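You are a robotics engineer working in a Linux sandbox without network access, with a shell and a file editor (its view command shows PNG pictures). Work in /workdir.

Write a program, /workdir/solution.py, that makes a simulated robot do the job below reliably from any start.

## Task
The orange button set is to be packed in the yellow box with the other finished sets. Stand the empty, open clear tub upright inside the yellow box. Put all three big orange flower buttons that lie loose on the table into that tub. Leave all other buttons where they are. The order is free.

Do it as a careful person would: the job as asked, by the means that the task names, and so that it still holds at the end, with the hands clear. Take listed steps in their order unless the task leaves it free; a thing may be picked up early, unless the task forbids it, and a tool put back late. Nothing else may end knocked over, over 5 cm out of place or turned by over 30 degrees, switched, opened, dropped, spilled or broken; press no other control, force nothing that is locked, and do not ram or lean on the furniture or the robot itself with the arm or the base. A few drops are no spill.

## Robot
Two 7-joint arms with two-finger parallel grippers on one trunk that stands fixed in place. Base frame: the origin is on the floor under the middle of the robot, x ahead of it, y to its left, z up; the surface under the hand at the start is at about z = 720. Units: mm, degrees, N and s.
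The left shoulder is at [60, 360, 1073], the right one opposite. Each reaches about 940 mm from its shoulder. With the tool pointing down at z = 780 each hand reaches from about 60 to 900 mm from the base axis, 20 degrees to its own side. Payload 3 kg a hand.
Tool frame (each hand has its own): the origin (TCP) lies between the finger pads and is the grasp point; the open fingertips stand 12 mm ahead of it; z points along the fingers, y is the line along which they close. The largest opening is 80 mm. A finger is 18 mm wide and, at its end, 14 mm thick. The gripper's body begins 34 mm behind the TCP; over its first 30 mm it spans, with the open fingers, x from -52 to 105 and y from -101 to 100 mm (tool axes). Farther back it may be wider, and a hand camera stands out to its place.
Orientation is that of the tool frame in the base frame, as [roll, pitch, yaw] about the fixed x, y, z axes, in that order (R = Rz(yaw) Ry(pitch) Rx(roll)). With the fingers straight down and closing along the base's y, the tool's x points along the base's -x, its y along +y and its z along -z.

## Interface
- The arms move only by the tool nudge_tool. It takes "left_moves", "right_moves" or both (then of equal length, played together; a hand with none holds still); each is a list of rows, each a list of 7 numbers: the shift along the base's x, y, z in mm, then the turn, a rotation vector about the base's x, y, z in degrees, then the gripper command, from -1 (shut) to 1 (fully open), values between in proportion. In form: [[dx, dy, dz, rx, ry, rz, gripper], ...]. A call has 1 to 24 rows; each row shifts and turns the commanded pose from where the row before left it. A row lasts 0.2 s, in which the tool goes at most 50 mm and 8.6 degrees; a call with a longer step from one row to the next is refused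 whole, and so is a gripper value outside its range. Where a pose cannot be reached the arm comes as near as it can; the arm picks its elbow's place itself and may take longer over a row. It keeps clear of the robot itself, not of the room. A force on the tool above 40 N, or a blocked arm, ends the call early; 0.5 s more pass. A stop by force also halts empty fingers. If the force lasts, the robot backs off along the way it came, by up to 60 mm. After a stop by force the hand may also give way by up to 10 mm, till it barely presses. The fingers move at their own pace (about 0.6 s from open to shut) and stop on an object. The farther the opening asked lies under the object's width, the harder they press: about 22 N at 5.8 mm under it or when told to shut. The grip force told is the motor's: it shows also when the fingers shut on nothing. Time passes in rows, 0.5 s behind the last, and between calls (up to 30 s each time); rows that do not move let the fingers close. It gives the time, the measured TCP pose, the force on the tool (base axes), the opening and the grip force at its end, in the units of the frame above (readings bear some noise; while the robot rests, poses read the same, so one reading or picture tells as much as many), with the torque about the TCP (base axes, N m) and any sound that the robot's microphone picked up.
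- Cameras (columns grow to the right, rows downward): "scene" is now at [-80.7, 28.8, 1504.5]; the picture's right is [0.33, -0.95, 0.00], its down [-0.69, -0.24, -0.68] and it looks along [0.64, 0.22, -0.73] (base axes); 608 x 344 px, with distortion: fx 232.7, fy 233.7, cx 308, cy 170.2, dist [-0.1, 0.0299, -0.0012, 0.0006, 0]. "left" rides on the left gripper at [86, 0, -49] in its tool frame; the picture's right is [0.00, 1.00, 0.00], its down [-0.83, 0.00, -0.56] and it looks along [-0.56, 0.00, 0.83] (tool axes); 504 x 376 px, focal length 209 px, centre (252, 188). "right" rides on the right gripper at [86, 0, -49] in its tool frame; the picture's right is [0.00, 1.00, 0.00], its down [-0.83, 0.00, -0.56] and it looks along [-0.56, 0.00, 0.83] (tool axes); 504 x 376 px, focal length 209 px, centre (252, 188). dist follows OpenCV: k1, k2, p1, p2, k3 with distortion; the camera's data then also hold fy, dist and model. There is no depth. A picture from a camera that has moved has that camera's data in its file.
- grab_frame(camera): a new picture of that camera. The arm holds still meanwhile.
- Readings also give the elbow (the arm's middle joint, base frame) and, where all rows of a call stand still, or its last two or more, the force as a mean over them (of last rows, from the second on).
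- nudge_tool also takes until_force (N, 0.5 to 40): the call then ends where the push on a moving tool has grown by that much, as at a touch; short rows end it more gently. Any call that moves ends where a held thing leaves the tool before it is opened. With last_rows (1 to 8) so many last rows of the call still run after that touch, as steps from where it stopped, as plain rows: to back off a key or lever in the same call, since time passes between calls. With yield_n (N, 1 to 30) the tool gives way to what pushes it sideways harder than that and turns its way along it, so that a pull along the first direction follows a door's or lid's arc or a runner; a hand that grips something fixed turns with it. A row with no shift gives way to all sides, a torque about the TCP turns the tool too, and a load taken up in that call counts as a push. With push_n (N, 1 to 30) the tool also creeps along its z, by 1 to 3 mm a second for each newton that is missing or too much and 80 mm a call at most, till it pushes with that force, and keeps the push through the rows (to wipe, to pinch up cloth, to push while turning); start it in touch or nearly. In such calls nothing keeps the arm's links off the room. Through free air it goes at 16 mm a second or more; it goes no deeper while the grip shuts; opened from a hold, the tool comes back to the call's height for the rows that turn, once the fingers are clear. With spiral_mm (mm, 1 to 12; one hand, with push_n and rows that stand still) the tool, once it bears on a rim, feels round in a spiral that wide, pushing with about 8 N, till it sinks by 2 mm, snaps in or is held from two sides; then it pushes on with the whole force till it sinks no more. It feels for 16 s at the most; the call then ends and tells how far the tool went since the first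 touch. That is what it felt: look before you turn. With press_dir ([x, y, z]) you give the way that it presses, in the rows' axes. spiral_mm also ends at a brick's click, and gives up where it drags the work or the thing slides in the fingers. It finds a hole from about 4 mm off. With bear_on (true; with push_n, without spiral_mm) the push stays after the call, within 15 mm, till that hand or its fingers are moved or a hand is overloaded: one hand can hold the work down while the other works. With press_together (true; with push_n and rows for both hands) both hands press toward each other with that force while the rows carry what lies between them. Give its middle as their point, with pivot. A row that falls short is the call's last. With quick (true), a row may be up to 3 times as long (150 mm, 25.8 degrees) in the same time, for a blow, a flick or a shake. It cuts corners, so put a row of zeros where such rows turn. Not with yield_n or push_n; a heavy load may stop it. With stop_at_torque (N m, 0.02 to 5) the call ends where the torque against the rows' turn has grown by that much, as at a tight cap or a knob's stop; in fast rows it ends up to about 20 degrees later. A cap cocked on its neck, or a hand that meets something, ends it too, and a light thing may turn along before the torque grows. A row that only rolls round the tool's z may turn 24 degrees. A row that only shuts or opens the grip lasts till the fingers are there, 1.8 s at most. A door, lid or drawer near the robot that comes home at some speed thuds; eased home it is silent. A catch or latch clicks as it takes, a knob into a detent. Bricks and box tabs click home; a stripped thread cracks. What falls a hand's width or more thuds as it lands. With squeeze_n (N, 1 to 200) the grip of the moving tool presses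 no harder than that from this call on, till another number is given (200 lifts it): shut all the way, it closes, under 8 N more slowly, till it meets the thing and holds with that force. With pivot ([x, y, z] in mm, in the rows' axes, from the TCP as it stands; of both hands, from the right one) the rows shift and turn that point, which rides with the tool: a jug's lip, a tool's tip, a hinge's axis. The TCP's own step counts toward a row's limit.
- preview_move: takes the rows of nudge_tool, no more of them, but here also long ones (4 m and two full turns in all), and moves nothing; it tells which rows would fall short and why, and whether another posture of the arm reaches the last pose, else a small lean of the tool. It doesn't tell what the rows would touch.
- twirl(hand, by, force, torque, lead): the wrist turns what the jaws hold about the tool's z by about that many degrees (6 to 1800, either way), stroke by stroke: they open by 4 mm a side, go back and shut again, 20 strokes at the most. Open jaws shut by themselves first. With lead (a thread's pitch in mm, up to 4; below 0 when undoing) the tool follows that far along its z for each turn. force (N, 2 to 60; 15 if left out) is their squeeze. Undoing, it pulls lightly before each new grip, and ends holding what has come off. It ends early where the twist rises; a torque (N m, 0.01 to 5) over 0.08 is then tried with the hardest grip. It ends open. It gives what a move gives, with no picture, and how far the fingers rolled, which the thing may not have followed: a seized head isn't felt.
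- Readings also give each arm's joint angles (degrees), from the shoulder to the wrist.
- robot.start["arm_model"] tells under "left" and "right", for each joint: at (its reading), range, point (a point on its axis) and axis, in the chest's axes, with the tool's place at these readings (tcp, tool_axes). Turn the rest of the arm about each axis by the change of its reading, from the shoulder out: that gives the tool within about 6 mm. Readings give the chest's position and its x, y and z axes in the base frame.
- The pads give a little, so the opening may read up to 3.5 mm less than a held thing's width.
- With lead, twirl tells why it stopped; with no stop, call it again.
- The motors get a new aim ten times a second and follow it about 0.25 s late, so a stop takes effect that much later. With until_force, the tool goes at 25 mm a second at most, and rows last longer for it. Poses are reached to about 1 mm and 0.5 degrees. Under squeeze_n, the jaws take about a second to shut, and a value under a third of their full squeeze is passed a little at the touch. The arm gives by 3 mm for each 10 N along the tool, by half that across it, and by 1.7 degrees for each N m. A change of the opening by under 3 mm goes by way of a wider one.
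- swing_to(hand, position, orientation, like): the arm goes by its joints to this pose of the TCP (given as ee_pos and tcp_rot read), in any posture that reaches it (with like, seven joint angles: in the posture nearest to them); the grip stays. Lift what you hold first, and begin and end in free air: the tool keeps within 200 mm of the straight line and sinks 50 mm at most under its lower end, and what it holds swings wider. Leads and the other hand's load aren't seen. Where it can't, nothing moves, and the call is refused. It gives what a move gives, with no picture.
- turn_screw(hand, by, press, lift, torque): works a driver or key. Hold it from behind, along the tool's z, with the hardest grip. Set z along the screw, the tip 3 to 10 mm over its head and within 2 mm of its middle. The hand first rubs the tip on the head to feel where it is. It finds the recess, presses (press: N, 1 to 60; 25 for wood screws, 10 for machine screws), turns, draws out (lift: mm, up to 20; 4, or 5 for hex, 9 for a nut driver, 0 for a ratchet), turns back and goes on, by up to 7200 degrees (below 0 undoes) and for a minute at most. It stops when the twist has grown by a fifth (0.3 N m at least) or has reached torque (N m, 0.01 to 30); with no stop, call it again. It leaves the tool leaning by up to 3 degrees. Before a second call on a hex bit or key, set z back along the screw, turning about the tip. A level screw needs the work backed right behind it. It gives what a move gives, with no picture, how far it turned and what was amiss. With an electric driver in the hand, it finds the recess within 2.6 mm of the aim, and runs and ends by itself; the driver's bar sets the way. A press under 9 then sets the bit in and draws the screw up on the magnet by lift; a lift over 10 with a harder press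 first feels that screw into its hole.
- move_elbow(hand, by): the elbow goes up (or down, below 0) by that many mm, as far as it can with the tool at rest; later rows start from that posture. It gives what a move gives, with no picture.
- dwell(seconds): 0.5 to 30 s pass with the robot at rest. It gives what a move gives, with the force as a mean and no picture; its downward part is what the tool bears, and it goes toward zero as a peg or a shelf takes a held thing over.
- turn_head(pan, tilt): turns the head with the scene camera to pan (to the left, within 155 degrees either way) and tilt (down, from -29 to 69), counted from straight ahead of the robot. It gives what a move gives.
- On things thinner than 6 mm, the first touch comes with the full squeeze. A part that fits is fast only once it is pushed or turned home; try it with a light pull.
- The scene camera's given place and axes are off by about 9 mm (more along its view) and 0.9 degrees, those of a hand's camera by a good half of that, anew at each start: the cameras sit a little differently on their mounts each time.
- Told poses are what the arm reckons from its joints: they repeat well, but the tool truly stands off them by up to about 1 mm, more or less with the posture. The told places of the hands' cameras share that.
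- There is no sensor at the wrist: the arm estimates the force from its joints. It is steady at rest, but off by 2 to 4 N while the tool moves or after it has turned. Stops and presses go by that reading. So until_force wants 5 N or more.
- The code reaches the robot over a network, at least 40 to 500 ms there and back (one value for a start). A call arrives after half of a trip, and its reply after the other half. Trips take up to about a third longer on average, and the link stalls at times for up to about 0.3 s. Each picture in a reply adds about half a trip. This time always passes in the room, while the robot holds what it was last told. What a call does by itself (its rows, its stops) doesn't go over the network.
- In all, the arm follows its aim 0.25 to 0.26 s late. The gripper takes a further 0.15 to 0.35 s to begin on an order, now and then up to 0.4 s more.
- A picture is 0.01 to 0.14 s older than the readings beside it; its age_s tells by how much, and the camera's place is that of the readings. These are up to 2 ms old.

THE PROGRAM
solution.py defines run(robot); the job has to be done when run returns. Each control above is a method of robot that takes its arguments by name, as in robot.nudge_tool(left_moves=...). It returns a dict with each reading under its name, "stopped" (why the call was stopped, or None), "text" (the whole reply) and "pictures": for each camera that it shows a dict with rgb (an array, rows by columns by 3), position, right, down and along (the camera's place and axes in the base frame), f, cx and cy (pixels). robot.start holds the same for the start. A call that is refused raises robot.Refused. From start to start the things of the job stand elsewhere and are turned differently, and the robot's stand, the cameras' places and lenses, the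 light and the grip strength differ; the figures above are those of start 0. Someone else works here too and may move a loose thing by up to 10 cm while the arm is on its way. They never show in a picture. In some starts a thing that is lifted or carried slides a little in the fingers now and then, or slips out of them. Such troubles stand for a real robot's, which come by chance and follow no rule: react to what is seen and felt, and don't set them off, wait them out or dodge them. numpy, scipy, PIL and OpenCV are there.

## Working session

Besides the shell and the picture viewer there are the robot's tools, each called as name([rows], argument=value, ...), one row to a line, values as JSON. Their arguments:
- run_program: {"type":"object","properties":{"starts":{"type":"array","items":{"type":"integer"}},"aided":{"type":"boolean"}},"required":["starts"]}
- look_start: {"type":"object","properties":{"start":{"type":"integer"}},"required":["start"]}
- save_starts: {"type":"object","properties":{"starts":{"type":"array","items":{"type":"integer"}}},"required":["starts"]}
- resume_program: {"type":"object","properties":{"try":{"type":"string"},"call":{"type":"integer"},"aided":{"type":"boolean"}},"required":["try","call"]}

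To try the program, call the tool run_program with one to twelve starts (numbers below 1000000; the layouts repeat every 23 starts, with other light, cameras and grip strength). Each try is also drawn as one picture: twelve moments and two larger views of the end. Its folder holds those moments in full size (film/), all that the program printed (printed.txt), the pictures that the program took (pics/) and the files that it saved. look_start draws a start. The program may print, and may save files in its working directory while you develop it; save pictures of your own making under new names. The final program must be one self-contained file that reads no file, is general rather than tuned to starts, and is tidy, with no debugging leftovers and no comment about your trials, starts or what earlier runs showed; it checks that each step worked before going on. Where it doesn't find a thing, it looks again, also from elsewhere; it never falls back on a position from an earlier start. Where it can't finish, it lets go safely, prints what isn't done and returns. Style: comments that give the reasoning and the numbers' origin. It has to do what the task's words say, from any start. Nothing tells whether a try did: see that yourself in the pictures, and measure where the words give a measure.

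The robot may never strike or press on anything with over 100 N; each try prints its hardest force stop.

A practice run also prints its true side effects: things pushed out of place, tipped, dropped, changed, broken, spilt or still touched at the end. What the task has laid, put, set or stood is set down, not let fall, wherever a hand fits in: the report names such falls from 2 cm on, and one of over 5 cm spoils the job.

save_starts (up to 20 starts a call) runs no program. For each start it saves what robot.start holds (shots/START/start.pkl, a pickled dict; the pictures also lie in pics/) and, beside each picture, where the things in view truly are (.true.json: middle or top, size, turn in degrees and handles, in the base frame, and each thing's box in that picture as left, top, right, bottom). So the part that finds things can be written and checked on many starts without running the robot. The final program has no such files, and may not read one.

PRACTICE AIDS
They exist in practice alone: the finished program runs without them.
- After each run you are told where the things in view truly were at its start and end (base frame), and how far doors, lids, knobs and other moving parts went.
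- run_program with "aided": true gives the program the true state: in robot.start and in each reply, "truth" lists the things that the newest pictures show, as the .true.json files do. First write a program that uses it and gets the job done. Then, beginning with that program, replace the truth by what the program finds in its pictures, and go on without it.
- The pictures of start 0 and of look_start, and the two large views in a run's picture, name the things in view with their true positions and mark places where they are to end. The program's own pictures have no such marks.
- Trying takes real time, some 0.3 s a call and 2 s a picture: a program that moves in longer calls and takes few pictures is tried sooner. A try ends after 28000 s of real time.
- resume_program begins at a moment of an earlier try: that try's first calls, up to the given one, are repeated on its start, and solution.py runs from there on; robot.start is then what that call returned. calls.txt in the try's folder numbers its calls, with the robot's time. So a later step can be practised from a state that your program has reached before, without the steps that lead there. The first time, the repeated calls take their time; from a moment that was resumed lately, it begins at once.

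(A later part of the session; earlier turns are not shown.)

```bash
cd /workdir; mkdir -p dev; cat > dev/summ.py <<'E'
import pickle, json, sys, glob
import numpy as np
for s in range(23):
    d=pickle.load(open(f'shots/{s}/start.pkl','rb'))
    th={}
    for c in ['scene','left','right']:
        for t in json.load(open(f'shots/{s}/pics/000_{c}.true.json'))['things']:
            key=(t['name'],tuple(t.get('centre',t.get('top'))))
            th[key]=t
    print('==',s,'L',d['left_ee_pos'],d['left_tcp_rot'],'R',d['right_ee_pos'],d['right_tcp_rot'],'head',d['head pan, tilt'],d['chest position'])
    for k,t in sorted(th.items()):
        if k[0].startswith('12 mm'): continue
        print('   ',k[0],k[1],t.get('size'),t.get('yaw'),t.get('tilt'),t.get('foot_top_z',t.get('top_z')))
E
python dev/summ.py
```

```text
== 0 L [605.8, 182.9, 1071.2] [180.0, 0.0, 180.0] R [461.7, -272.6, 1056.7] [179.9, -0.1, 179.9] head [19.0, 47.2] [-0.2, -0.0, 1072.8]
    18 mm spare button (530.0, -240.0, 722.0) [18.0, 17.0, 3.0] -90.0 0 [720.0, 723.0]
    20 mm spare flower button (481.0, -192.0, 722.0) [18.0, 19.0, 3.0] -166.0 0 [720.0, 723.0]
    20 mm spare flower button (486.0, -126.0, 722.0) [18.0, 19.0, 3.0] -66.0 0 [720.0, 723.0]
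    grey button bag (612.0, 168.0, 727.0) None None None 733.0
    orange button bag (632.0, 183.0, 728.0) None None None 736.0
    silver button bag (636.0, 159.0, 732.0) None None None 743.0
    sorting tub (369.0, -98.0, 740.0) [80.0, 110.0, 40.0] -171.0 0 [720.0, 760.0]
    yellow box (642.0, 171.0, 722.0) [104.0, 190.0] -86.0 None None
    yellow box (642.0, 171.0, 761.0) [134.0, 222.0, 82.0] -86.0 0 [720.0, 802.0]
== 1 L [479.2, 72.7, 1027.0] [-180.0, 0.0, 179.9] R [533.1, -422.6, 1060.1] [180.0, 0.0, 179.9] head [0.7, 58.1] [-0.1, 0.1, 1073.0]
    12.5 mm button (566.0, -393.0, 722.0) [12.0, 12.0, 3.0] -50.0 0 [720.0, 723.0]
    12.5 mm button (571.0, -434.0, 722.0) [12.0, 12.0, 3.0] -70.0 0 [720.0, 723.0]
    12.5 mm button (592.0, -412.0, 722.0) [12.0, 12.0, 3.0] -90.0 0 [720.0, 723.0]
    12.5 mm domed button (593.0, -498.0, 727.0) [12.0, 12.0, 3.0] 167.0 17 [723.0, 732.0]
    12.5 mm domed button (604.0, -504.0, 730.0) [12.0, 12.0, 3.0] 135.0 22 [726.0, 735.0]
    15 mm flower button (601.0, -484.0, 733.0) [14.0, 14.0, 3.0] -57.0 32 [727.0, 740.0]
    20 mm spare flower button (378.0, 168.0, 722.0) [18.0, 19.0, 3.0] -175.0 0 [720.0, 723.0]
    20 mm spare flower button (441.0, -252.0, 722.0) [18.0, 19.0, 3.0] -136.0 0 [720.0, 723.0]
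    20 mm spare flower button (532.0, -426.0, 722.0) [18.0, 19.0, 3.0] -25.0 0 [720.0, 723.0]
    empty zip bag (612.0, -26.0, 722.0) None None None 723.0
    empty zip bag (618.0, -19.0, 723.0) None None None 725.0
    grey button bag (638.0, 102.0, 727.0) None None None 733.0
    pink button bag (626.0, 100.0, 724.0) None None None 728.0
    sorting tub (348.0, -41.0, 740.0) [80.0, 110.0, 40.0] -13.0 0 [720.0, 760.0]
    yellow box (668.0, 104.0, 722.0) [104.0, 190.0] -87.0 None None
    yellow box (668.0, 104.0, 761.0) [134.0, 222.0, 82.0] -87.0 0 [720.0, 802.0]
== 2 L [644.4, 229.4, 1049.7] [-180.0, 0.0, 180.0] R [537.3, -243.8, 1080.4] [180.0, 0.0, 180.0] head [-23.0, 64.2] [0.1, 0.0, 1073.1]
    20 mm spare flower button (457.0, -58.0, 722.0) [18.0, 19.0, 3.0] -4.0 0 [720.0, 723.0]
    20 mm spare flower button (487.0, -101.0, 722.0) [18.0, 19.0, 3.0] -6.0 0 [720.0, 723.0]
    orange button bag (658.0, 167.0, 728.0) None None None 736.0
    silver button bag (661.0, 143.0, 732.0) None None None 744.0
    sorting tub (275.0, 5.0, 740.0) [80.0, 110.0, 40.0] -178.0 0 [720.0, 760.0]
    yellow box (668.0, 154.0, 722.0) [104.0, 190.0] -87.0 None None
    yellow box (668.0, 154.0, 761.0) [134.0, 222.0, 82.0] -87.0 0 [720.0, 802.0]
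== 3 L [554.4, 299.8, 1007.7] [180.0, 0.0, -180.0] R [612.1, -267.8, 1009.8] [-180.0, 0.0, 180.0] head [30.1, 62.9] [0.2, 0.1, 1073.0]
    12.5 mm button (566.0, -343.0, 722.0) [12.0, 12.0, 3.0] -50.0 0 [720.0, 723.0]
    12.5 mm button (592.0, -362.0, 722.0) [12.0, 12.0, 3.0] -90.0 0 [720.0, 723.0]
    silver button bag (596.0, 182.0, 732.0) None None None 743.0
    sorting tub (417.0, 14.0, 740.0) [80.0, 110.0, 40.0] -111.0 0 [720.0, 760.0]
    unzipped bag (649.0, -227.0, 721.0) None None None 722.0
    yellow box (590.0, 170.0, 722.0) [104.0, 190.0] 94.0 None None
    yellow box (590.0, 170.0, 761.0) [134.0, 222.0, 82.0] 94.0 0 [720.0, 802.0]
== 4 L [482.8, 46.8, 995.6] [180.0, 0.0, 180.0] R [534.1, -344.3, 983.7] [-180.0, 0.0, 180.0] head [-1.2, 54.7] [-0.0, -0.0, 1073.0]
    12.5 mm button (616.0, -343.0, 722.0) [12.0, 12.0, 3.0] -50.0 0 [720.0, 723.0]
    12.5 mm button (621.0, -384.0, 722.0) [12.0, 12.0, 3.0] -70.0 0 [720.0, 723.0]
    12.5 mm button (642.0, -362.0, 722.0) [12.0, 12.0, 3.0] -90.0 0 [720.0, 723.0]
    12.5 mm domed button (643.0, -448.0, 727.0) [12.0, 12.0, 3.0] 167.0 17 [723.0, 732.0]
    12.5 mm domed button (654.0, -454.0, 730.0) [12.0, 12.0, 3.0] 135.0 22 [726.0, 735.0]
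    12.5 mm flower button (637.0, -437.0, 728.0) [11.0, 12.0, 3.0] -12.0 32 [724.0, 733.0]
    15 mm button (648.0, -476.0, 730.0) [15.0, 14.0, 3.0] 48.0 168 [727.0, 734.0]
    15 mm button (681.0, -436.0, 730.0) [15.0, 14.0, 3.0] 103.0 10 [727.0, 733.0]
    15 mm flower button (651.0, -434.0, 733.0) [14.0, 14.0, 3.0] -57.0 32 [727.0, 740.0]
    15 mm flower button (668.0, -463.0, 733.0) [14.0, 14.0, 3.0] -81.0 1 [731.0, 735.0]
    18 mm spare button (530.0, -240.0, 722.0) [18.0, 17.0, 3.0] -90.0 0 [720.0, 723.0]
    20 mm spare flower button (435.0, 119.0, 722.0) [18.0, 19.0, 3.0] -12.0 0 [720.0, 723.0]
    20 mm spare flower button (449.0, -358.0, 722.0) [18.0, 19.0, 3.0] -32.0 0 [720.0, 723.0]
    20 mm spare flower button (744.0, -253.0, 722.0) [18.0, 19.0, 3.0] 0.0 0 [720.0, 723.0]
    sorting tub (422.0, -212.0, 740.0) [80.0, 110.0, 40.0] -72.0 0 [720.0, 760.0]
    yellow box (671.0, 176.0, 722.0) [104.0, 190.0] -88.0 None None
== 5 L [520.2, 198.4, 1061.6] [-180.0, 0.0, 179.9] R [496.9, -281.5, 1038.4] [-180.0, 0.0, -180.0] head [-4.2, 49.9] [0.1, -0.2, 1072.9]
    15 mm flower button (651.0, -434.0, 733.0) [14.0, 14.0, 3.0] -57.0 32 [727.0, 740.0]
    18 mm spare button (530.0, -240.0, 722.0) [18.0, 17.0, 3.0] -90.0 0 [720.0, 723.0]
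    20 mm spare flower button (422.0, -91.0, 722.0) [18.0, 19.0, 3.0] 109.0 0 [720.0, 723.0]
    20 mm spare flower button (500.0, -214.0, 722.0) [18.0, 19.0, 3.0] 39.0 0 [720.0, 723.0]
    20 mm spare flower button (559.0, 12.0, 722.0) [18.0, 19.0, 3.0] 104.0 0 [720.0, 723.0]
    black button bag (629.0, 141.0, 726.0) None None None 731.0
    green button bag (624.0, 162.0, 732.0) None None None 739.0
    grey button bag (701.0, 169.0, 727.0) None None None 733.0
    mint button bag (630.0, 157.0, 729.0) None None None 734.0
    orange button bag (682.0, 153.0, 728.0) None None None 736.0
    pink button bag (713.0, 172.0, 724.0) None None None 728.0
    silver button bag (677.0, 177.0, 732.0) None None None 743.0
    sorting tub (357.0, 5.0, 740.0) [80.0, 110.0, 40.0] -69.0 0 [720.0, 760.0]
    unzipped bag (699.0, -227.0, 721.0) None None None 722.0
    yellow box (671.0, 165.0, 722.0) [104.0, 190.0] 97.0 None None
    yellow box (671.0, 165.0, 761.0) [134.0, 222.0, 82.0] 97.0 0 [720.0, 802.0]
== 6 L [534.5, 188.2, 993.9] [180.0, 0.0, -180.0] R [557.4, -295.3, 985.8] [180.0, -0.1, -180.0] head [5.8, 62.4] [0.1, 0.2, 1072.8]
    12.5 mm button (516.0, -293.0, 722.0) [12.0, 12.0, 3.0] -50.0 0 [720.0, 723.0]
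    12.5 mm button (521.0, -334.0, 722.0) [12.0, 12.0, 3.0] -70.0 0 [720.0, 723.0]
    12.5 mm button (542.0, -312.0, 722.0) [12.0, 12.0, 3.0] -90.0 0 [720.0, 723.0]
    15 mm flower button (551.0, -384.0, 733.0) [14.0, 14.0, 3.0] -57.0 32 [727.0, 740.0]
    20 mm spare flower button (335.0, 38.0, 722.0) [18.0, 19.0, 3.0] -72.0 0 [720.0, 723.0]
    20 mm spare flower button (512.0, -87.0, 722.0) [18.0, 19.0, 3.0] -69.0 0 [720.0, 723.0]
    20 mm spare flower button (523.0, -231.0, 722.0) [18.0, 19.0, 3.0] -4.0 0 [720.0, 723.0]
    sorting tub (229.0, 44.0, 740.0) [80.0, 110.0, 40.0] -21.0 0 [720.0, 760.0]
    yellow box (618.0, 204.0, 722.0) [104.0, 190.0] -87.0 None None
    yellow box (618.0, 204.0, 761.0) [134.0, 222.0, 82.0] -87.0 0 [720.0, 802.0]
== 7 L [533.9, 116.0, 1065.0] [180.0, 0.0, -180.0] R [455.8, -276.3, 1009.0] [180.0, 0.0, 179.9] head [-13.9, 48.8] [0.1, 0.1, 1073.0]
    12.5 mm button (616.0, -343.0, 722.0) [12.0, 12.0, 3.0] -50.0 0 [720.0, 723.0]
    12.5 mm button (621.0, -384.0, 722.0) [12.0, 12.0, 3.0] -70.0 0 [720.0, 723.0]
    18 mm spare button (530.0, -240.0, 722.0) [18.0, 17.0, 3.0] -90.0 0 [720.0, 723.0]
    20 mm spare flower button (431.0, -71.0, 722.0) [18.0, 19.0, 3.0] 106.0 0 [720.0, 723.0]
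    20 mm spare flower button (436.0, -243.0, 722.0) [18.0, 19.0, 3.0] 154.0 0 [720.0, 723.0]
    20 mm spare flower button (511.0, -149.0, 722.0) [18.0, 19.0, 3.0] -180.0 0 [720.0, 723.0]
    empty zip bag (662.0, 24.0, 722.0) None None None 723.0
    empty zip bag (668.0, 31.0, 723.0) None None None 725.0
    grey button bag (688.0, 152.0, 727.0) None None None 733.0
    orange button bag (708.0, 167.0, 728.0) None None None 736.0
    pink button bag (676.0, 150.0, 724.0) None None None 728.0
    silver button bag (711.0, 143.0, 732.0) None None None 744.0
    sorting tub (536.0, -35.0, 740.0) [80.0, 110.0, 40.0] 153.0 0 [720.0, 760.0]
    unzipped bag (699.0, -227.0, 721.0) None None None 722.0
    yellow box (718.0, 154.0, 722.0) [104.0, 190.0] -87.0 None None
    yellow box (718.0, 154.0, 761.0) [134.0, 222.0, 82.0] -87.0 0 [720.0, 802.0]
== 8 L [630.1, 234.5, 999.1] [-180.0, 0.0, -180.0] R [576.7, -305.1, 1005.9] [180.0, 0.0, 180.0] head [19.0, 53.2] [0.1, 0.1, 1073.0]
    20 mm spare flower button (305.0, 175.0, 722.0) [18.0, 19.0, 3.0] -55.0 0 [720.0, 723.0]
    20 mm spare flower button (488.0, -203.0, 722.0) [18.0, 19.0, 3.0] -132.0 0 [720.0, 723.0]
    20 mm spare flower button (519.0, -204.0, 722.0) [18.0, 19.0, 3.0] 147.0 0 [720.0, 723.0]
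    sorting tub (370.0, -137.0, 740.0) [80.0, 110.0, 40.0] -93.0 0 [720.0, 760.0]
    yellow box (718.0, 154.0, 722.0) [104.0, 190.0] -87.0 None None
    yellow box (718.0, 154.0, 761.0) [134.0, 222.0, 82.0] -87.0 0 [720.0, 802.0]
== 9 L [560.3, 108.9, 1008.9] [179.9, 0.1, 179.5] R [438.8, -292.3, 983.5] [180.0, 0.0, -180.0] head [10.3, 59.7] [0.3, 0.1, 1072.9]
    18 mm spare button (480.0, -290.0, 722.0) [18.0, 17.0, 3.0] -90.0 0 [720.0, 723.0]
    20 mm spare flower button (330.0, -212.0, 722.0) [18.0, 19.0, 3.0] 22.0 0 [720.0, 723.0]
    20 mm spare flower button (356.0, -128.0, 722.0) [18.0, 19.0, 3.0] -16.0 0 [720.0, 723.0]
    grey button bag (638.0, 102.0, 727.0) None None None 733.0
    pink button bag (626.0, 100.0, 724.0) None None None 728.0
    sorting tub (545.0, -214.0, 740.0) [80.0, 110.0, 40.0] 51.0 0 [720.0, 760.0]
    yellow box (668.0, 104.0, 722.0) [104.0, 190.0] -87.0 None None
    yellow box (668.0, 104.0, 761.0) [134.0, 222.0, 82.0] -87.0 0 [720.0, 802.0]
== 10 L [489.2, 239.3, 1064.3] [-180.0, 0.0, 180.0] R [627.7, -258.9, 1039.7] [180.0, 0.0, -180.0] head [4.4, 57.0] [-0.0, 0.2, 1073.1]
    12.5 mm button (566.0, -343.0, 722.0) [12.0, 12.0, 3.0] -50.0 0 [720.0, 723.0]
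    12.5 mm button (571.0, -384.0, 722.0) [12.0, 12.0, 3.0] -70.0 0 [720.0, 723.0]
    12.5 mm button (592.0, -362.0, 722.0) [12.0, 12.0, 3.0] -90.0 0 [720.0, 723.0]
    12.5 mm flower button (587.0, -437.0, 728.0) [11.0, 12.0, 3.0] -12.0 32 [724.0, 733.0]
    15 mm button (631.0, -436.0, 730.0) [15.0, 14.0, 3.0] 103.0 10 [727.0, 733.0]
    15 mm button (641.0, -448.0, 732.0) [15.0, 14.0, 3.0] -117.0 17 [727.0, 737.0]
    15 mm flower button (601.0, -434.0, 733.0) [14.0, 14.0, 3.0] -57.0 32 [727.0, 740.0]
    15 mm flower button (622.0, -436.0, 729.0) [14.0, 14.0, 3.0] -51.0 28 [723.0, 735.0]
    15 mm flower button (658.0, -438.0, 732.0) [14.0, 14.0, 3.0] 6.0 0 [731.0, 734.0]
    18 mm spare button (480.0, -240.0, 722.0) [18.0, 17.0, 3.0] -90.0 0 [720.0, 723.0]
    20 mm spare flower button (254.0, 218.0, 722.0) [18.0, 19.0, 3.0] -117.0 0 [720.0, 723.0]
    20 mm spare flower button (474.0, -171.0, 722.0) [18.0, 19.0, 3.0] 135.0 0 [720.0, 723.0]
    20 mm spare flower button (587.0, -217.0, 722.0) [18.0, 19.0, 3.0] -103.0 0 [720.0, 723.0]
    sorting tub (298.0, -37.0, 740.0) [80.0, 110.0, 40.0] -4.0 0 [720.0, 760.0]
    unzipped bag (649.0, -227.0, 721.0) None None None 722.0
    yellow box (668.0, 154.0, 722.0) [104.0, 190.0] -87.0 None None
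== 11 L [558.1, 177.3, 987.4] [-180.0, 0.0, -180.0] R [626.4, -213.9, 1025.3] [-179.9, 0.2, -180.0] head [22.4, 56.3] [0.0, 0.1, 1073.0]
    20 mm spare flower button (212.0, 2.0, 722.0) [18.0, 19.0, 3.0] 161.0 0 [720.0, 723.0]
    20 mm spare flower button (317.0, 111.0, 722.0) [18.0, 19.0, 3.0] 2.0 0 [720.0, 723.0]
    20 mm spare flower button (538.0, -128.0, 722.0) [18.0, 19.0, 3.0] -57.0 0 [720.0, 723.0]
    grey button bag (588.0, 202.0, 727.0) None None None 733.0
    silver button bag (611.0, 193.0, 732.0) None None None 744.0
    sorting tub (369.0, -106.0, 740.0) [80.0, 110.0, 40.0] -106.0 0 [720.0, 760.0]
    yellow box (618.0, 204.0, 722.0) [104.0, 190.0] -87.0 None None
    yellow box (618.0, 204.0, 761.0) [134.0, 222.0, 82.0] -87.0 0 [720.0, 802.0]
== 12 L [546.3, 281.4, 1006.8] [180.0, 0.0, -180.0] R [485.8, -183.8, 988.0] [180.0, 0.0, -180.0] head [-18.9, 64.7] [0.1, -0.1, 1072.9]
    18 mm spare button (480.0, -240.0, 722.0) [18.0, 17.0, 3.0] -90.0 0 [720.0, 723.0]
    20 mm spare flower button (418.0, -159.0, 722.0) [18.0, 19.0, 3.0] 168.0 0 [720.0, 723.0]
    20 mm spare flower button (422.0, 140.0, 722.0) [18.0, 19.0, 3.0] -70.0 0 [720.0, 723.0]
    20 mm spare flower button (505.0, -169.0, 722.0) [18.0, 19.0, 3.0] -55.0 0 [720.0, 723.0]
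    sorting tub (421.0, -4.0, 740.0) [80.0, 110.0, 40.0] -42.0 0 [720.0, 760.0]
    unzipped bag (649.0, -227.0, 721.0) None None None 722.0
    yellow box (668.0, 154.0, 722.0) [104.0, 190.0] -87.0 None None
    yellow box (668.0, 154.0, 761.0) [134.0, 222.0, 82.0] -87.0 0 [720.0, 802.0]
== 13 L [614.0, 301.8, 1022.5] [180.0, 0.0, -180.0] R [532.6, -153.7, 1046.0] [180.0, 0.0, 180.0] head [19.1, 57.8] [0.3, -0.0, 1073.0]
    20 mm spare flower button (412.0, 38.0, 722.0) [18.0, 19.0, 3.0] -35.0 0 [720.0, 723.0]
    20 mm spare flower button (497.0, -171.0, 722.0) [18.0, 19.0, 3.0] 108.0 0 [720.0, 723.0]
    orange button bag (608.0, 217.0, 728.0) None None None 736.0
    sorting tub (257.0, 5.0, 740.0) [80.0, 110.0, 40.0] -117.0 0 [720.0, 760.0]
    yellow box (618.0, 204.0, 722.0) [104.0, 190.0] -87.0 None None
    yellow box (618.0, 204.0, 761.0) [134.0, 222.0, 82.0] -87.0 0 [720.0, 802.0]
== 14 L [481.0, 65.4, 1014.1] [-180.0, 0.0, 180.0] R [422.9, -382.4, 1045.3] [180.0, 0.0, -180.0] head [-10.3, 54.2] [0.1, -0.0, 1073.1]
    18 mm spare button (480.0, -290.0, 722.0) [18.0, 17.0, 3.0] -90.0 0 [720.0, 723.0]
    20 mm spare flower button (497.0, 38.0, 722.0) [18.0, 19.0, 3.0] 133.0 0 [720.0, 723.0]
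    20 mm spare flower button (574.0, -240.0, 722.0) [18.0, 19.0, 3.0] 11.0 0 [720.0, 723.0]
    20 mm spare flower button (596.0, -388.0, 722.0) [18.0, 19.0, 3.0] 62.0 0 [720.0, 723.0]
    black button bag (601.0, 103.0, 726.0) None None None 731.0
    empty zip bag (612.0, -26.0, 722.0) None None None 723.0
    empty zip bag (618.0, -19.0, 723.0) None None None 725.0
    empty zip bag (638.0, -18.0, 721.0) None None None 722.0
    green button bag (598.0, 124.0, 732.0) None None None 739.0
    mint button bag (603.0, 119.0, 729.0) None None None 734.0
    orange button bag (655.0, 112.0, 728.0) None None None 736.0
    silver button bag (652.0, 136.0, 732.0) None None None 743.0
    sorting tub (282.0, -161.0, 740.0) [80.0, 110.0, 40.0] 159.0 0 [720.0, 760.0]
    yellow box (645.0, 124.0, 722.0) [104.0, 190.0] 93.0 None None
    yellow box (645.0, 124.0, 761.0) [134.0, 222.0, 82.0] 93.0 0 [720.0, 802.0]
== 15 L [572.1, 211.9, 1056.3] [180.0, 0.0, 180.0] R [551.6, -258.2, 990.6] [-180.0, 0.0, -180.0] head [-8.0, 42.0] [0.1, -0.0, 1073.0]
    12.5 mm button (566.0, -343.0, 722.0) [12.0, 12.0, 3.0] -50.0 0 [720.0, 723.0]
    12.5 mm button (571.0, -384.0, 722.0) [12.0, 12.0, 3.0] -70.0 0 [720.0, 723.0]
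    12.5 mm button (592.0, -362.0, 722.0) [12.0, 12.0, 3.0] -90.0 0 [720.0, 723.0]
    12.5 mm button (610.0, -443.0, 729.0) [12.0, 12.0, 3.0] -85.0 0 [727.0, 731.0]
    12.5 mm flower button (587.0, -437.0, 728.0) [11.0, 12.0, 3.0] -12.0 32 [724.0, 733.0]
    15 mm button (631.0, -436.0, 730.0) [15.0, 14.0, 3.0] 103.0 10 [727.0, 733.0]
    15 mm flower button (601.0, -434.0, 733.0) [14.0, 14.0, 3.0] -57.0 32 [727.0, 740.0]
    15 mm flower button (622.0, -436.0, 729.0) [14.0, 14.0, 3.0] -51.0 28 [723.0, 735.0]
    18 mm spare button (480.0, -240.0, 722.0) [18.0, 17.0, 3.0] -90.0 0 [720.0, 723.0]
    20 mm spare flower button (398.0, 182.0, 722.0) [18.0, 19.0, 3.0] -49.0 0 [720.0, 723.0]
    20 mm spare flower button (532.0, -257.0, 722.0) [18.0, 19.0, 3.0] -110.0 0 [720.0, 723.0]
    20 mm spare flower button (637.0, -345.0, 722.0) [18.0, 19.0, 3.0] 76.0 0 [720.0, 723.0]
    sorting tub (468.0, -29.0, 740.0) [80.0, 110.0, 40.0] -142.0 0 [720.0, 760.0]
    unzipped bag (649.0, -227.0, 721.0) None None None 722.0
    yellow box (668.0, 154.0, 722.0) [104.0, 190.0] -87.0 None None
    yellow box (668.0, 154.0, 761.0) [134.0, 222.0, 82.0] -87.0 0 [720.0, 802.0]
== 16 L [539.9, 151.8, 1034.1] [-180.0, 0.0, 180.0] R [501.0, -295.2, 1062.1] [180.0, 0.0, 179.9] head [-3.8, 62.7] [-0.3, 0.0, 1073.1]
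    20 mm spare flower button (457.0, -330.0, 722.0) [18.0, 19.0, 3.0] -3.0 0 [720.0, 723.0]
    empty zip bag (568.0, 81.0, 723.0) None None None 725.0
    grey button bag (588.0, 202.0, 727.0) None None None 733.0
    pink button bag (576.0, 200.0, 724.0) None None None 728.0
    silver button bag (611.0, 193.0, 732.0) None None None 744.0
    sorting tub (434.0, -12.0, 740.0) [80.0, 110.0, 40.0] -171.0 0 [720.0, 760.0]
    yellow box (618.0, 204.0, 722.0) [104.0, 190.0] -87.0 None None
    yellow box (618.0, 204.0, 761.0) [134.0, 222.0, 82.0] -87.0 0 [720.0, 802.0]
== 17 L [686.9, 128.1, 1046.8] [180.0, 0.0, 179.9] R [491.0, -266.0, 1042.1] [-180.0, 0.0, -180.0] head [-23.3, 58.5] [0.1, -0.0, 1073.1]
    20 mm spare flower button (355.0, -323.0, 722.0) [18.0, 19.0, 3.0] -81.0 0 [720.0, 723.0]
    20 mm spare flower button (375.0, -79.0, 722.0) [18.0, 19.0, 3.0] 70.0 0 [720.0, 723.0]
    20 mm spare flower button (588.0, -163.0, 722.0) [18.0, 19.0, 3.0] 116.0 0 [720.0, 723.0]
    green button bag (715.0, 154.0, 732.0) None None None 739.0
    silver button bag (661.0, 143.0, 732.0) None None None 744.0
    sorting tub (400.0, -4.0, 740.0) [80.0, 110.0, 40.0] -95.0 0 [720.0, 760.0]
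    yellow box (668.0, 154.0, 722.0) [104.0, 190.0] -87.0 None None
    yellow box (668.0, 154.0, 761.0) [134.0, 222.0, 82.0] -87.0 0 [720.0, 802.0]
== 18 L [657.3, 173.5, 984.9] [-180.0, 0.0, -180.0] R [498.0, -265.5, 1040.0] [-180.0, 0.0, -180.0] head [17.9, 47.8] [0.0, -0.0, 1073.0]
    20 mm spare flower button (545.0, -96.0, 722.0) [18.0, 19.0, 3.0] 89.0 0 [720.0, 723.0]
    20 mm spare flower button (589.0, -170.0, 722.0) [18.0, 19.0, 3.0] 46.0 0 [720.0, 723.0]
    20 mm spare flower button (699.0, -284.0, 722.0) [18.0, 19.0, 3.0] 163.0 0 [720.0, 723.0]
    orange button bag (658.0, 167.0, 728.0) None None None 736.0
    silver button bag (661.0, 143.0, 732.0) None None None 744.0
    sorting tub (378.0, -9.0, 740.0) [80.0, 110.0, 40.0] -153.0 0 [720.0, 760.0]
    yellow box (668.0, 154.0, 722.0) [104.0, 190.0] -87.0 None None
    yellow box (668.0, 154.0, 761.0) [134.0, 222.0, 82.0] -87.0 0 [720.0, 802.0]
== 19 L [635.3, 169.4, 1068.1] [180.0, 0.0, 180.0] R [573.6, -372.9, 986.5] [179.9, 0.0, -179.9] head [-21.9, 55.4] [0.1, -0.0, 1073.0]
    10 mm button (620.0, -499.0, 730.0) [10.0, 10.0, 3.0] -125.0 159 [727.0, 734.0]
    12.5 mm button (566.0, -393.0, 722.0) [12.0, 12.0, 3.0] -50.0 0 [720.0, 723.0]
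    12.5 mm button (571.0, -434.0, 722.0) [12.0, 12.0, 3.0] -70.0 0 [720.0, 723.0]
    12.5 mm button (592.0, -412.0, 722.0) [12.0, 12.0, 3.0] -90.0 0 [720.0, 723.0]
    12.5 mm button (610.0, -493.0, 729.0) [12.0, 12.0, 3.0] -85.0 0 [727.0, 731.0]
    12.5 mm domed button (593.0, -498.0, 727.0) [12.0, 12.0, 3.0] 167.0 17 [723.0, 732.0]
    12.5 mm domed button (604.0, -504.0, 730.0) [12.0, 12.0, 3.0] 135.0 22 [726.0, 735.0]
    12.5 mm flower button (587.0, -487.0, 728.0) [11.0, 12.0, 3.0] -12.0 32 [724.0, 733.0]
    15 mm button (631.0, -486.0, 730.0) [15.0, 14.0, 3.0] 103.0 10 [727.0, 733.0]
    15 mm flower button (601.0, -484.0, 733.0) [14.0, 14.0, 3.0] -57.0 32 [727.0, 740.0]
    15 mm flower button (622.0, -486.0, 729.0) [14.0, 14.0, 3.0] -51.0 28 [723.0, 735.0]
    15 mm flower button (658.0, -488.0, 732.0) [14.0, 14.0, 3.0] 6.0 0 [731.0, 734.0]
    20 mm spare flower button (449.0, -140.0, 722.0) [18.0, 19.0, 3.0] 12.0 0 [720.0, 723.0]
    20 mm spare flower button (607.0, -343.0, 722.0) [18.0, 19.0, 3.0] 113.0 0 [720.0, 723.0]
    sorting tub (338.0, -45.0, 740.0) [80.0, 110.0, 40.0] 176.0 0 [720.0, 760.0]
    yellow box (668.0, 104.0, 722.0) [104.0, 190.0] -87.0 None None
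== 20 L [635.8, 100.9, 1079.5] [180.0, 0.0, -180.0] R [507.2, -374.3, 990.2] [180.0, 0.0, -180.0] head [-5.0, 53.9] [0.0, 0.0, 1072.9]
    12.5 mm button (566.0, -393.0, 722.0) [12.0, 12.0, 3.0] -50.0 0 [720.0, 723.0]
    12.5 mm button (571.0, -434.0, 722.0) [12.0, 12.0, 3.0] -70.0 0 [720.0, 723.0]
    12.5 mm button (592.0, -412.0, 722.0) [12.0, 12.0, 3.0] -90.0 0 [720.0, 723.0]
    12.5 mm button (631.0, -508.0, 733.0) [12.0, 12.0, 3.0] 28.0 1 [731.0, 734.0]
    12.5 mm domed button (593.0, -498.0, 727.0) [12.0, 12.0, 3.0] 167.0 17 [723.0, 732.0]
    12.5 mm domed button (604.0, -504.0, 730.0) [12.0, 12.0, 3.0] 135.0 22 [726.0, 735.0]
    12.5 mm flower button (586.0, -508.0, 728.0) [11.0, 12.0, 3.0] -63.0 24 [723.0, 733.0]
    15 mm button (598.0, -526.0, 730.0) [15.0, 14.0, 3.0] 48.0 168 [727.0, 734.0]
    15 mm button (631.0, -486.0, 730.0) [15.0, 14.0, 3.0] 103.0 10 [727.0, 733.0]
    15 mm flower button (601.0, -484.0, 733.0) [14.0, 14.0, 3.0] -57.0 32 [727.0, 740.0]
    15 mm flower button (619.0, -513.0, 733.0) [14.0, 14.0, 3.0] -81.0 1 [731.0, 735.0]
    18 mm spare button (480.0, -290.0, 722.0) [18.0, 17.0, 3.0] -90.0 0 [720.0, 723.0]
    20 mm spare flower button (394.0, -337.0, 722.0) [18.0, 19.0, 3.0] 118.0 0 [720.0, 723.0]
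    20 mm spare flower button (405.0, -236.0, 722.0) [18.0, 19.0, 3.0] -118.0 0 [720.0, 723.0]
    sorting tub (477.0, -92.0, 740.0) [80.0, 110.0, 40.0] 4.0 0 [720.0, 760.0]
    yellow box (668.0, 104.0, 722.0) [104.0, 190.0] -87.0 None None
== 21 L [620.2, 136.6, 983.3] [-180.0, 0.0, -180.0] R [563.3, -404.1, 1000.4] [-180.0, 0.0, 180.0] head [2.7, 48.5] [-0.0, 0.0, 1073.1]
    20 mm spare flower button (453.0, -111.0, 722.0) [18.0, 19.0, 3.0] 139.0 0 [720.0, 723.0]
    20 mm spare flower button (661.0, -107.0, 722.0) [18.0, 19.0, 3.0] 180.0 0 [720.0, 723.0]
    grey button bag (638.0, 152.0, 727.0) None None None 733.0
    silver button bag (661.0, 143.0, 732.0) None None None 744.0
    sorting tub (390.0, -198.0, 740.0) [80.0, 110.0, 40.0] 8.0 0 [720.0, 760.0]
    yellow box (668.0, 154.0, 722.0) [104.0, 190.0] -87.0 None None
    yellow box (668.0, 154.0, 761.0) [134.0, 222.0, 82.0] -87.0 0 [720.0, 802.0]
== 22 L [670.6, 108.7, 1052.6] [180.0, 0.0, 180.0] R [570.2, -354.8, 991.7] [180.0, 0.0, 179.9] head [-8.2, 47.0] [-0.0, -0.0, 1073.1]
    12.5 mm button (566.0, -343.0, 722.0) [12.0, 12.0, 3.0] -50.0 0 [720.0, 723.0]
    12.5 mm button (571.0, -384.0, 722.0) [12.0, 12.0, 3.0] -70.0 0 [720.0, 723.0]
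    12.5 mm button (592.0, -362.0, 722.0) [12.0, 12.0, 3.0] -90.0 0 [720.0, 723.0]
    12.5 mm button (610.0, -443.0, 729.0) [12.0, 12.0, 3.0] -85.0 0 [727.0, 731.0]
    12.5 mm domed button (593.0, -448.0, 727.0) [12.0, 12.0, 3.0] 167.0 17 [723.0, 732.0]
    12.5 mm domed button (604.0, -454.0, 730.0) [12.0, 12.0, 3.0] 135.0 22 [726.0, 735.0]
    12.5 mm flower button (586.0, -458.0, 728.0) [11.0, 12.0, 3.0] -63.0 24 [723.0, 733.0]
    12.5 mm flower button (587.0, -437.0, 728.0) [11.0, 12.0, 3.0] -12.0 32 [724.0, 733.0]
    15 mm button (631.0, -436.0, 730.0) [15.0, 14.0, 3.0] 103.0 10 [727.0, 733.0]
    15 mm flower button (601.0, -434.0, 733.0) [14.0, 14.0, 3.0] -57.0 32 [727.0, 740.0]
    15 mm flower button (622.0, -436.0, 729.0) [14.0, 14.0, 3.0] -51.0 28 [723.0, 735.0]
    20 mm spare flower button (389.0, 169.0, 722.0) [18.0, 19.0, 3.0] -173.0 0 [720.0, 723.0]
    20 mm spare flower button (476.0, -105.0, 722.0) [18.0, 19.0, 3.0] 75.0 0 [720.0, 723.0]
    20 mm spare flower button (706.0, -206.0, 722.0) [18.0, 19.0, 3.0] -131.0 0 [720.0, 723.0]
    sorting tub (379.0, -224.0, 740.0) [80.0, 110.0, 40.0] -26.0 0 [720.0, 760.0]
    yellow box (668.0, 154.0, 722.0) [104.0, 190.0] -87.0 None None
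```

```bash
cd /workdir; cat > dev/mont.py <<'E'
import pickle, sys, cv2
import numpy as np
ss=[int(a) for a in sys.argv[2:]]
rows=[]
for s in ss:
    d=pickle.load(open(f'shots/{s}/start.pkl','rb'))
    ims=[]
    for c in ['scene','right','left']:
        im=d['pictures'][c]['rgb'][:,:,::-1].copy()
        im=cv2.copyMakeBorder(im,0,376-im.shape[0],0,0,cv2.BORDER_CONSTANT)
        ims.append(im)
    r=np.hstack(ims); cv2.putText(r,str(s),(5,370),0,0.8,(0,255,255),2)
    rows.append(r)
cv2.imwrite(sys.argv[1],np.vstack(rows))
E
python dev/mont.py dev/m0.png 0 1 2 3; python dev/mont.py dev/m1.png 4 5 6 7;  python dev/mont.py dev/m2.png 8 9 10 11
```

```text
(no output)
```

View /workdir/dev/m0.png

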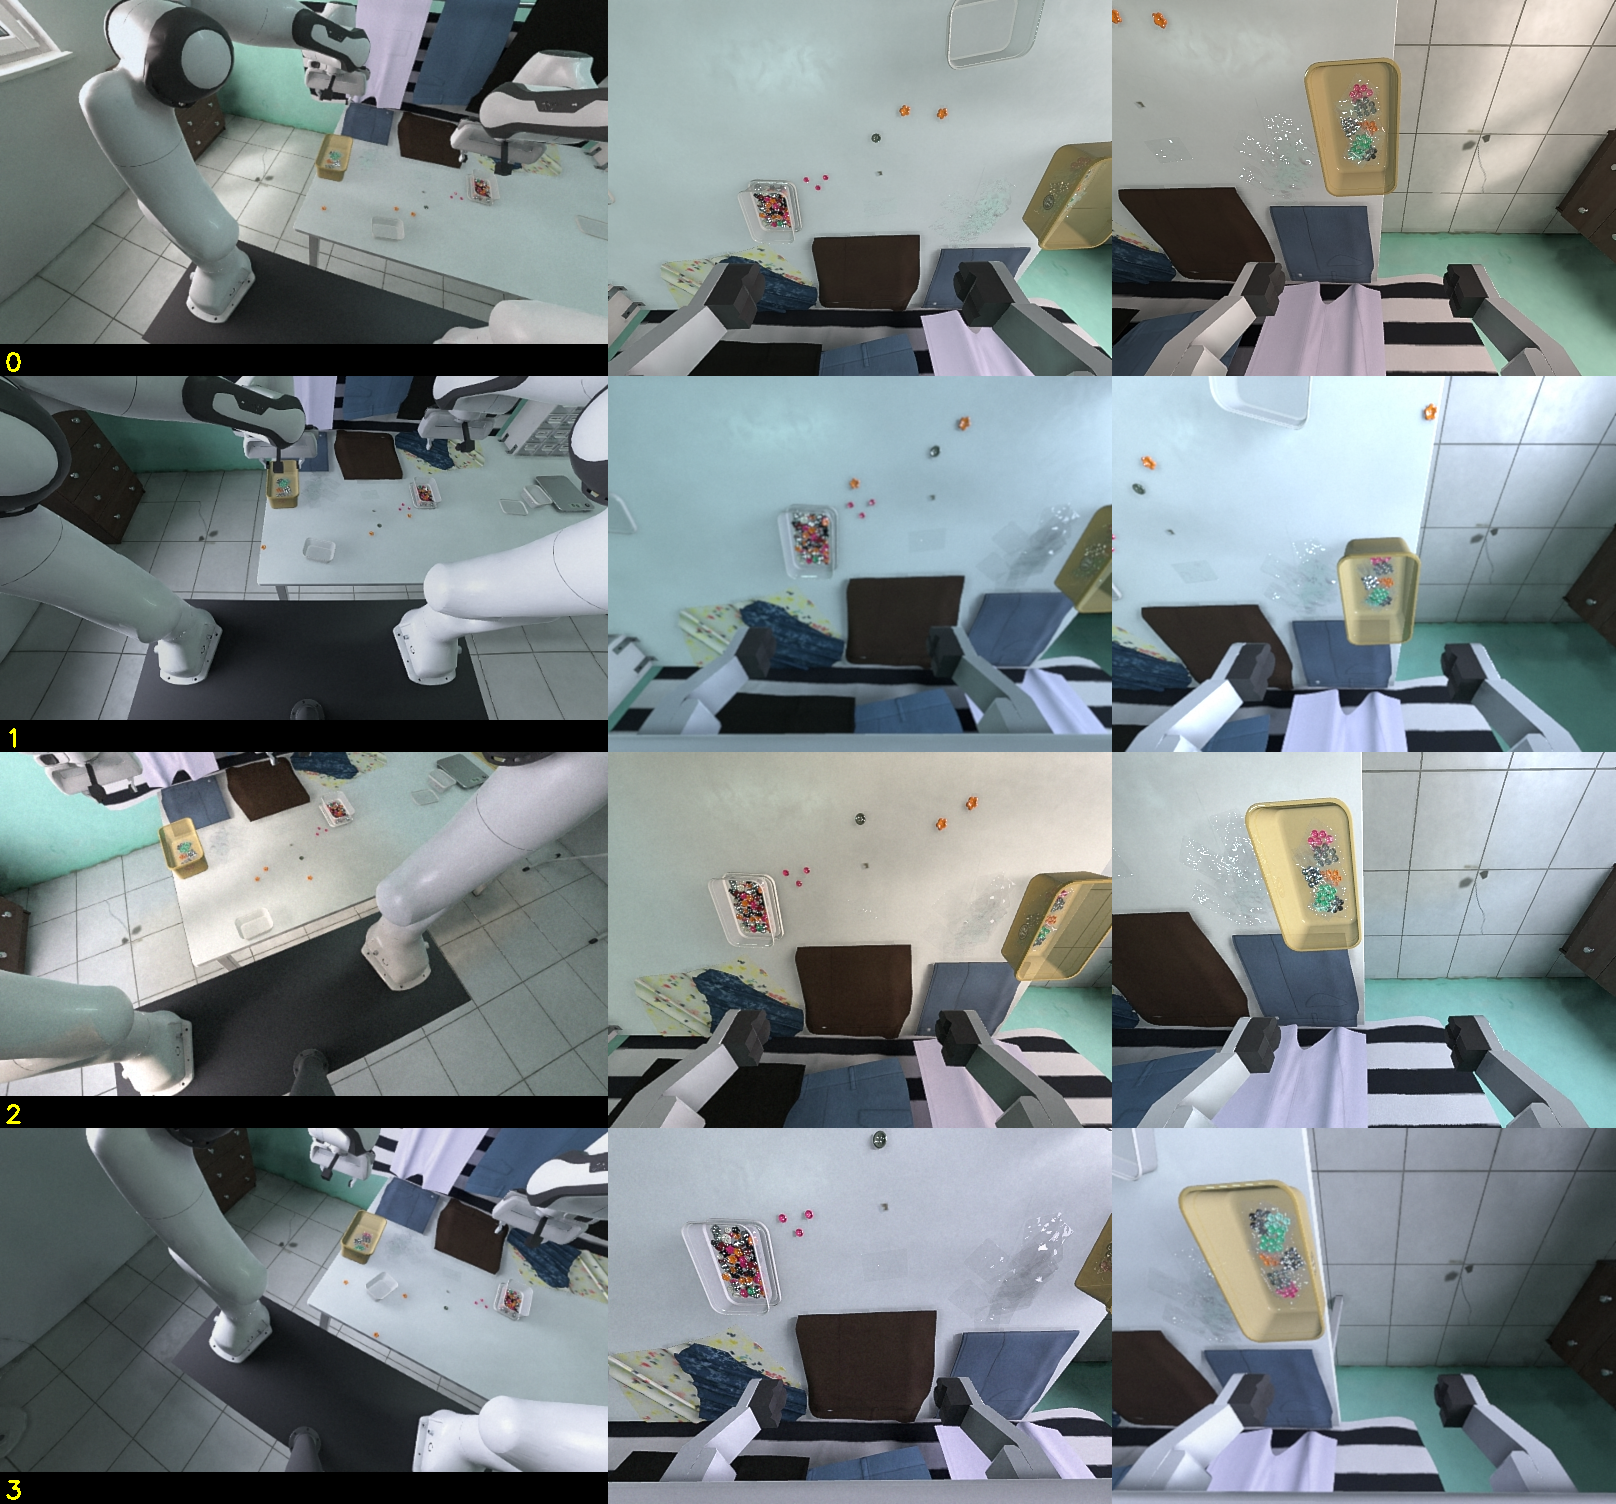

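View /workdir/dev/m1.png

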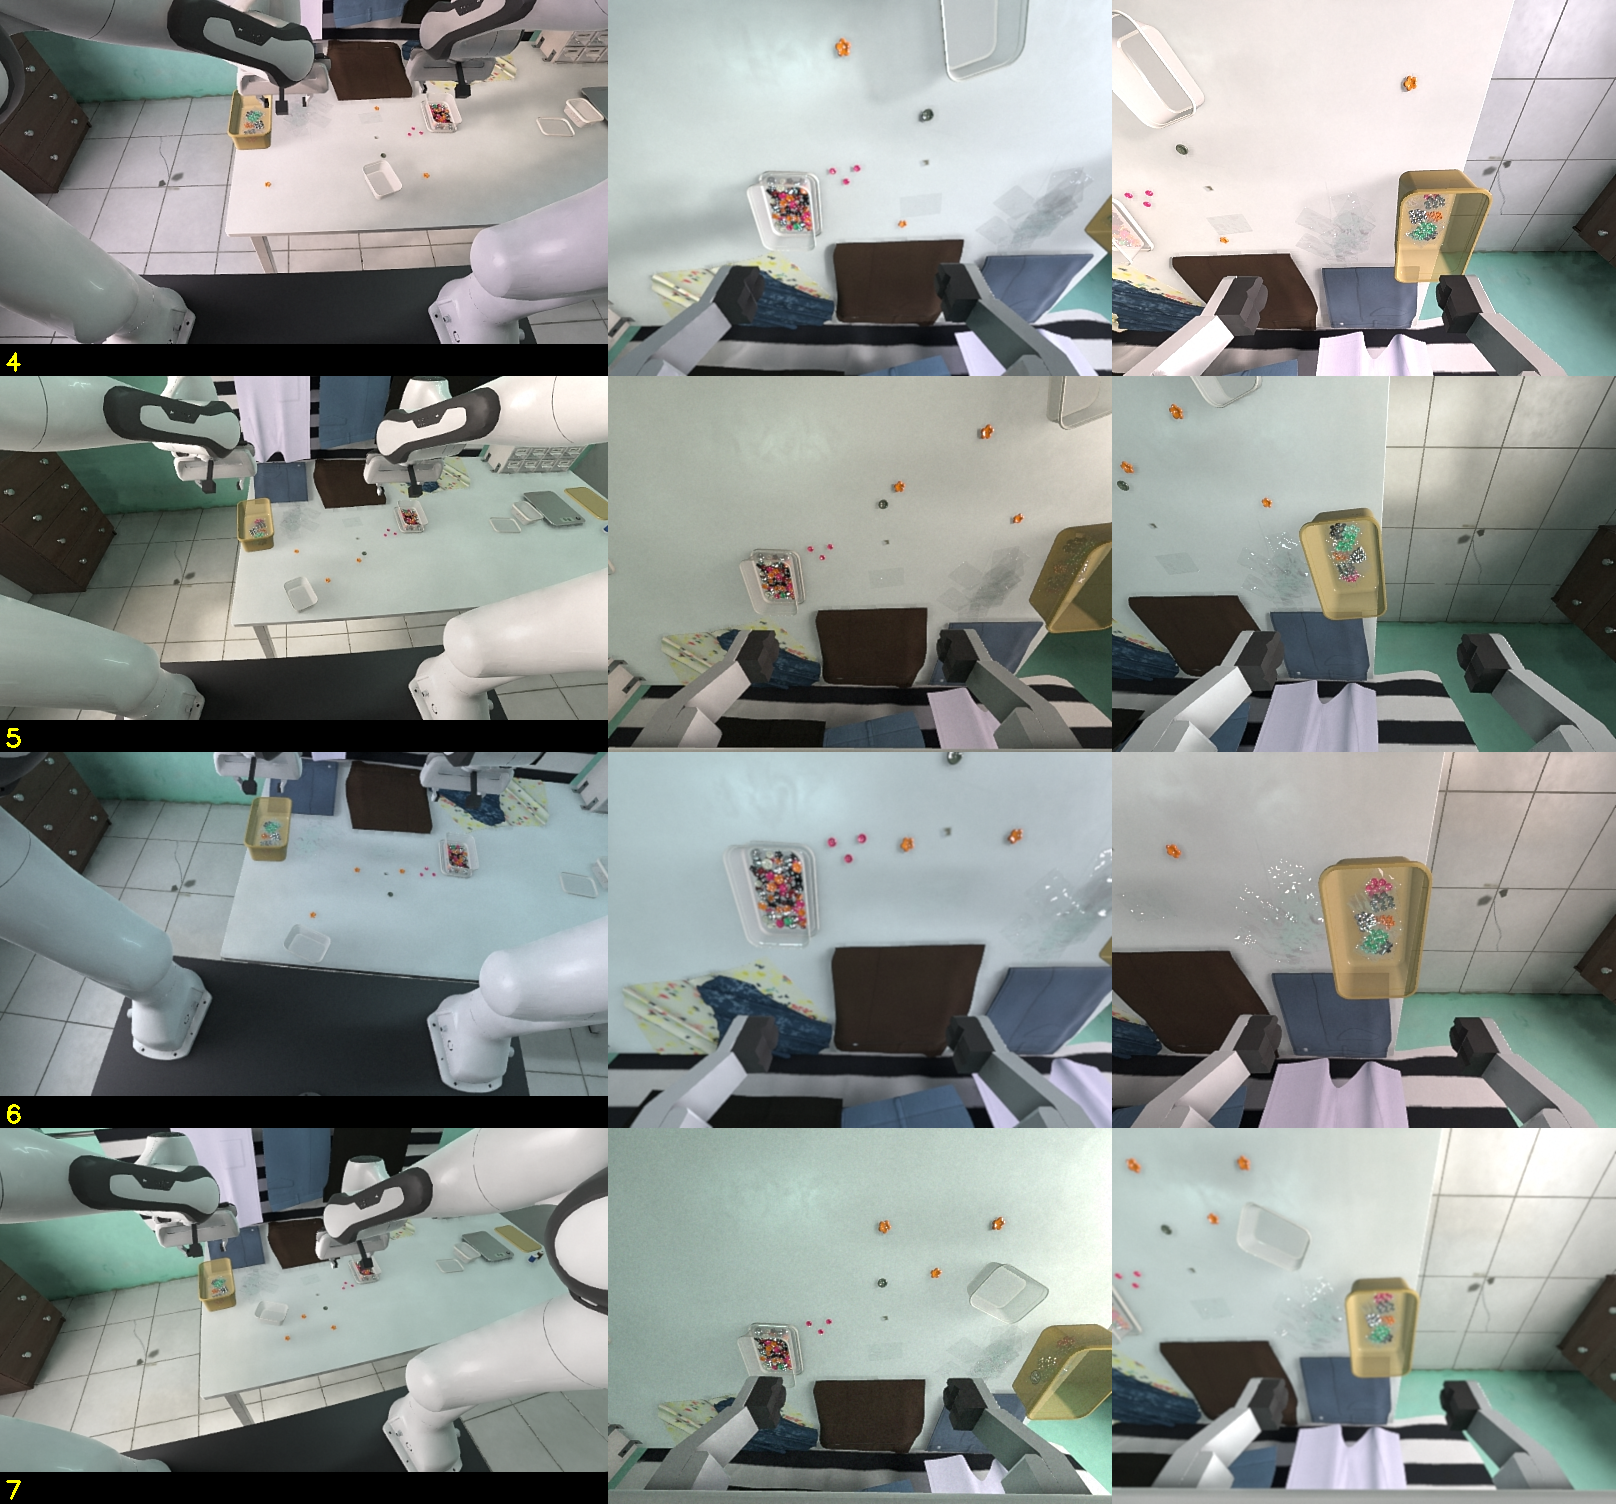

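```bash
cd /workdir; cat > dev/z.py <<'E'
import cv2, numpy as np, pickle
def L(s,c): return pickle.load(open(f'shots/{s}/start.pkl','rb'))['pictures'][c]['rgb'][:,:,::-1]
a=cv2.resize(L(5,'scene')[30:260,150:608],None,fx=3.4,fy=3.4,interpolation=cv2.INTER_CUBIC)
b=cv2.resize(L(7,'scene')[30:260,150:608],None,fx=3.4,fy=3.4,interpolation=cv2.INTER_CUBIC)
cv2.imwrite('dev/z.png',np.vstack([a,b]))
E
python dev/z.py
```

```text
(no output)
```

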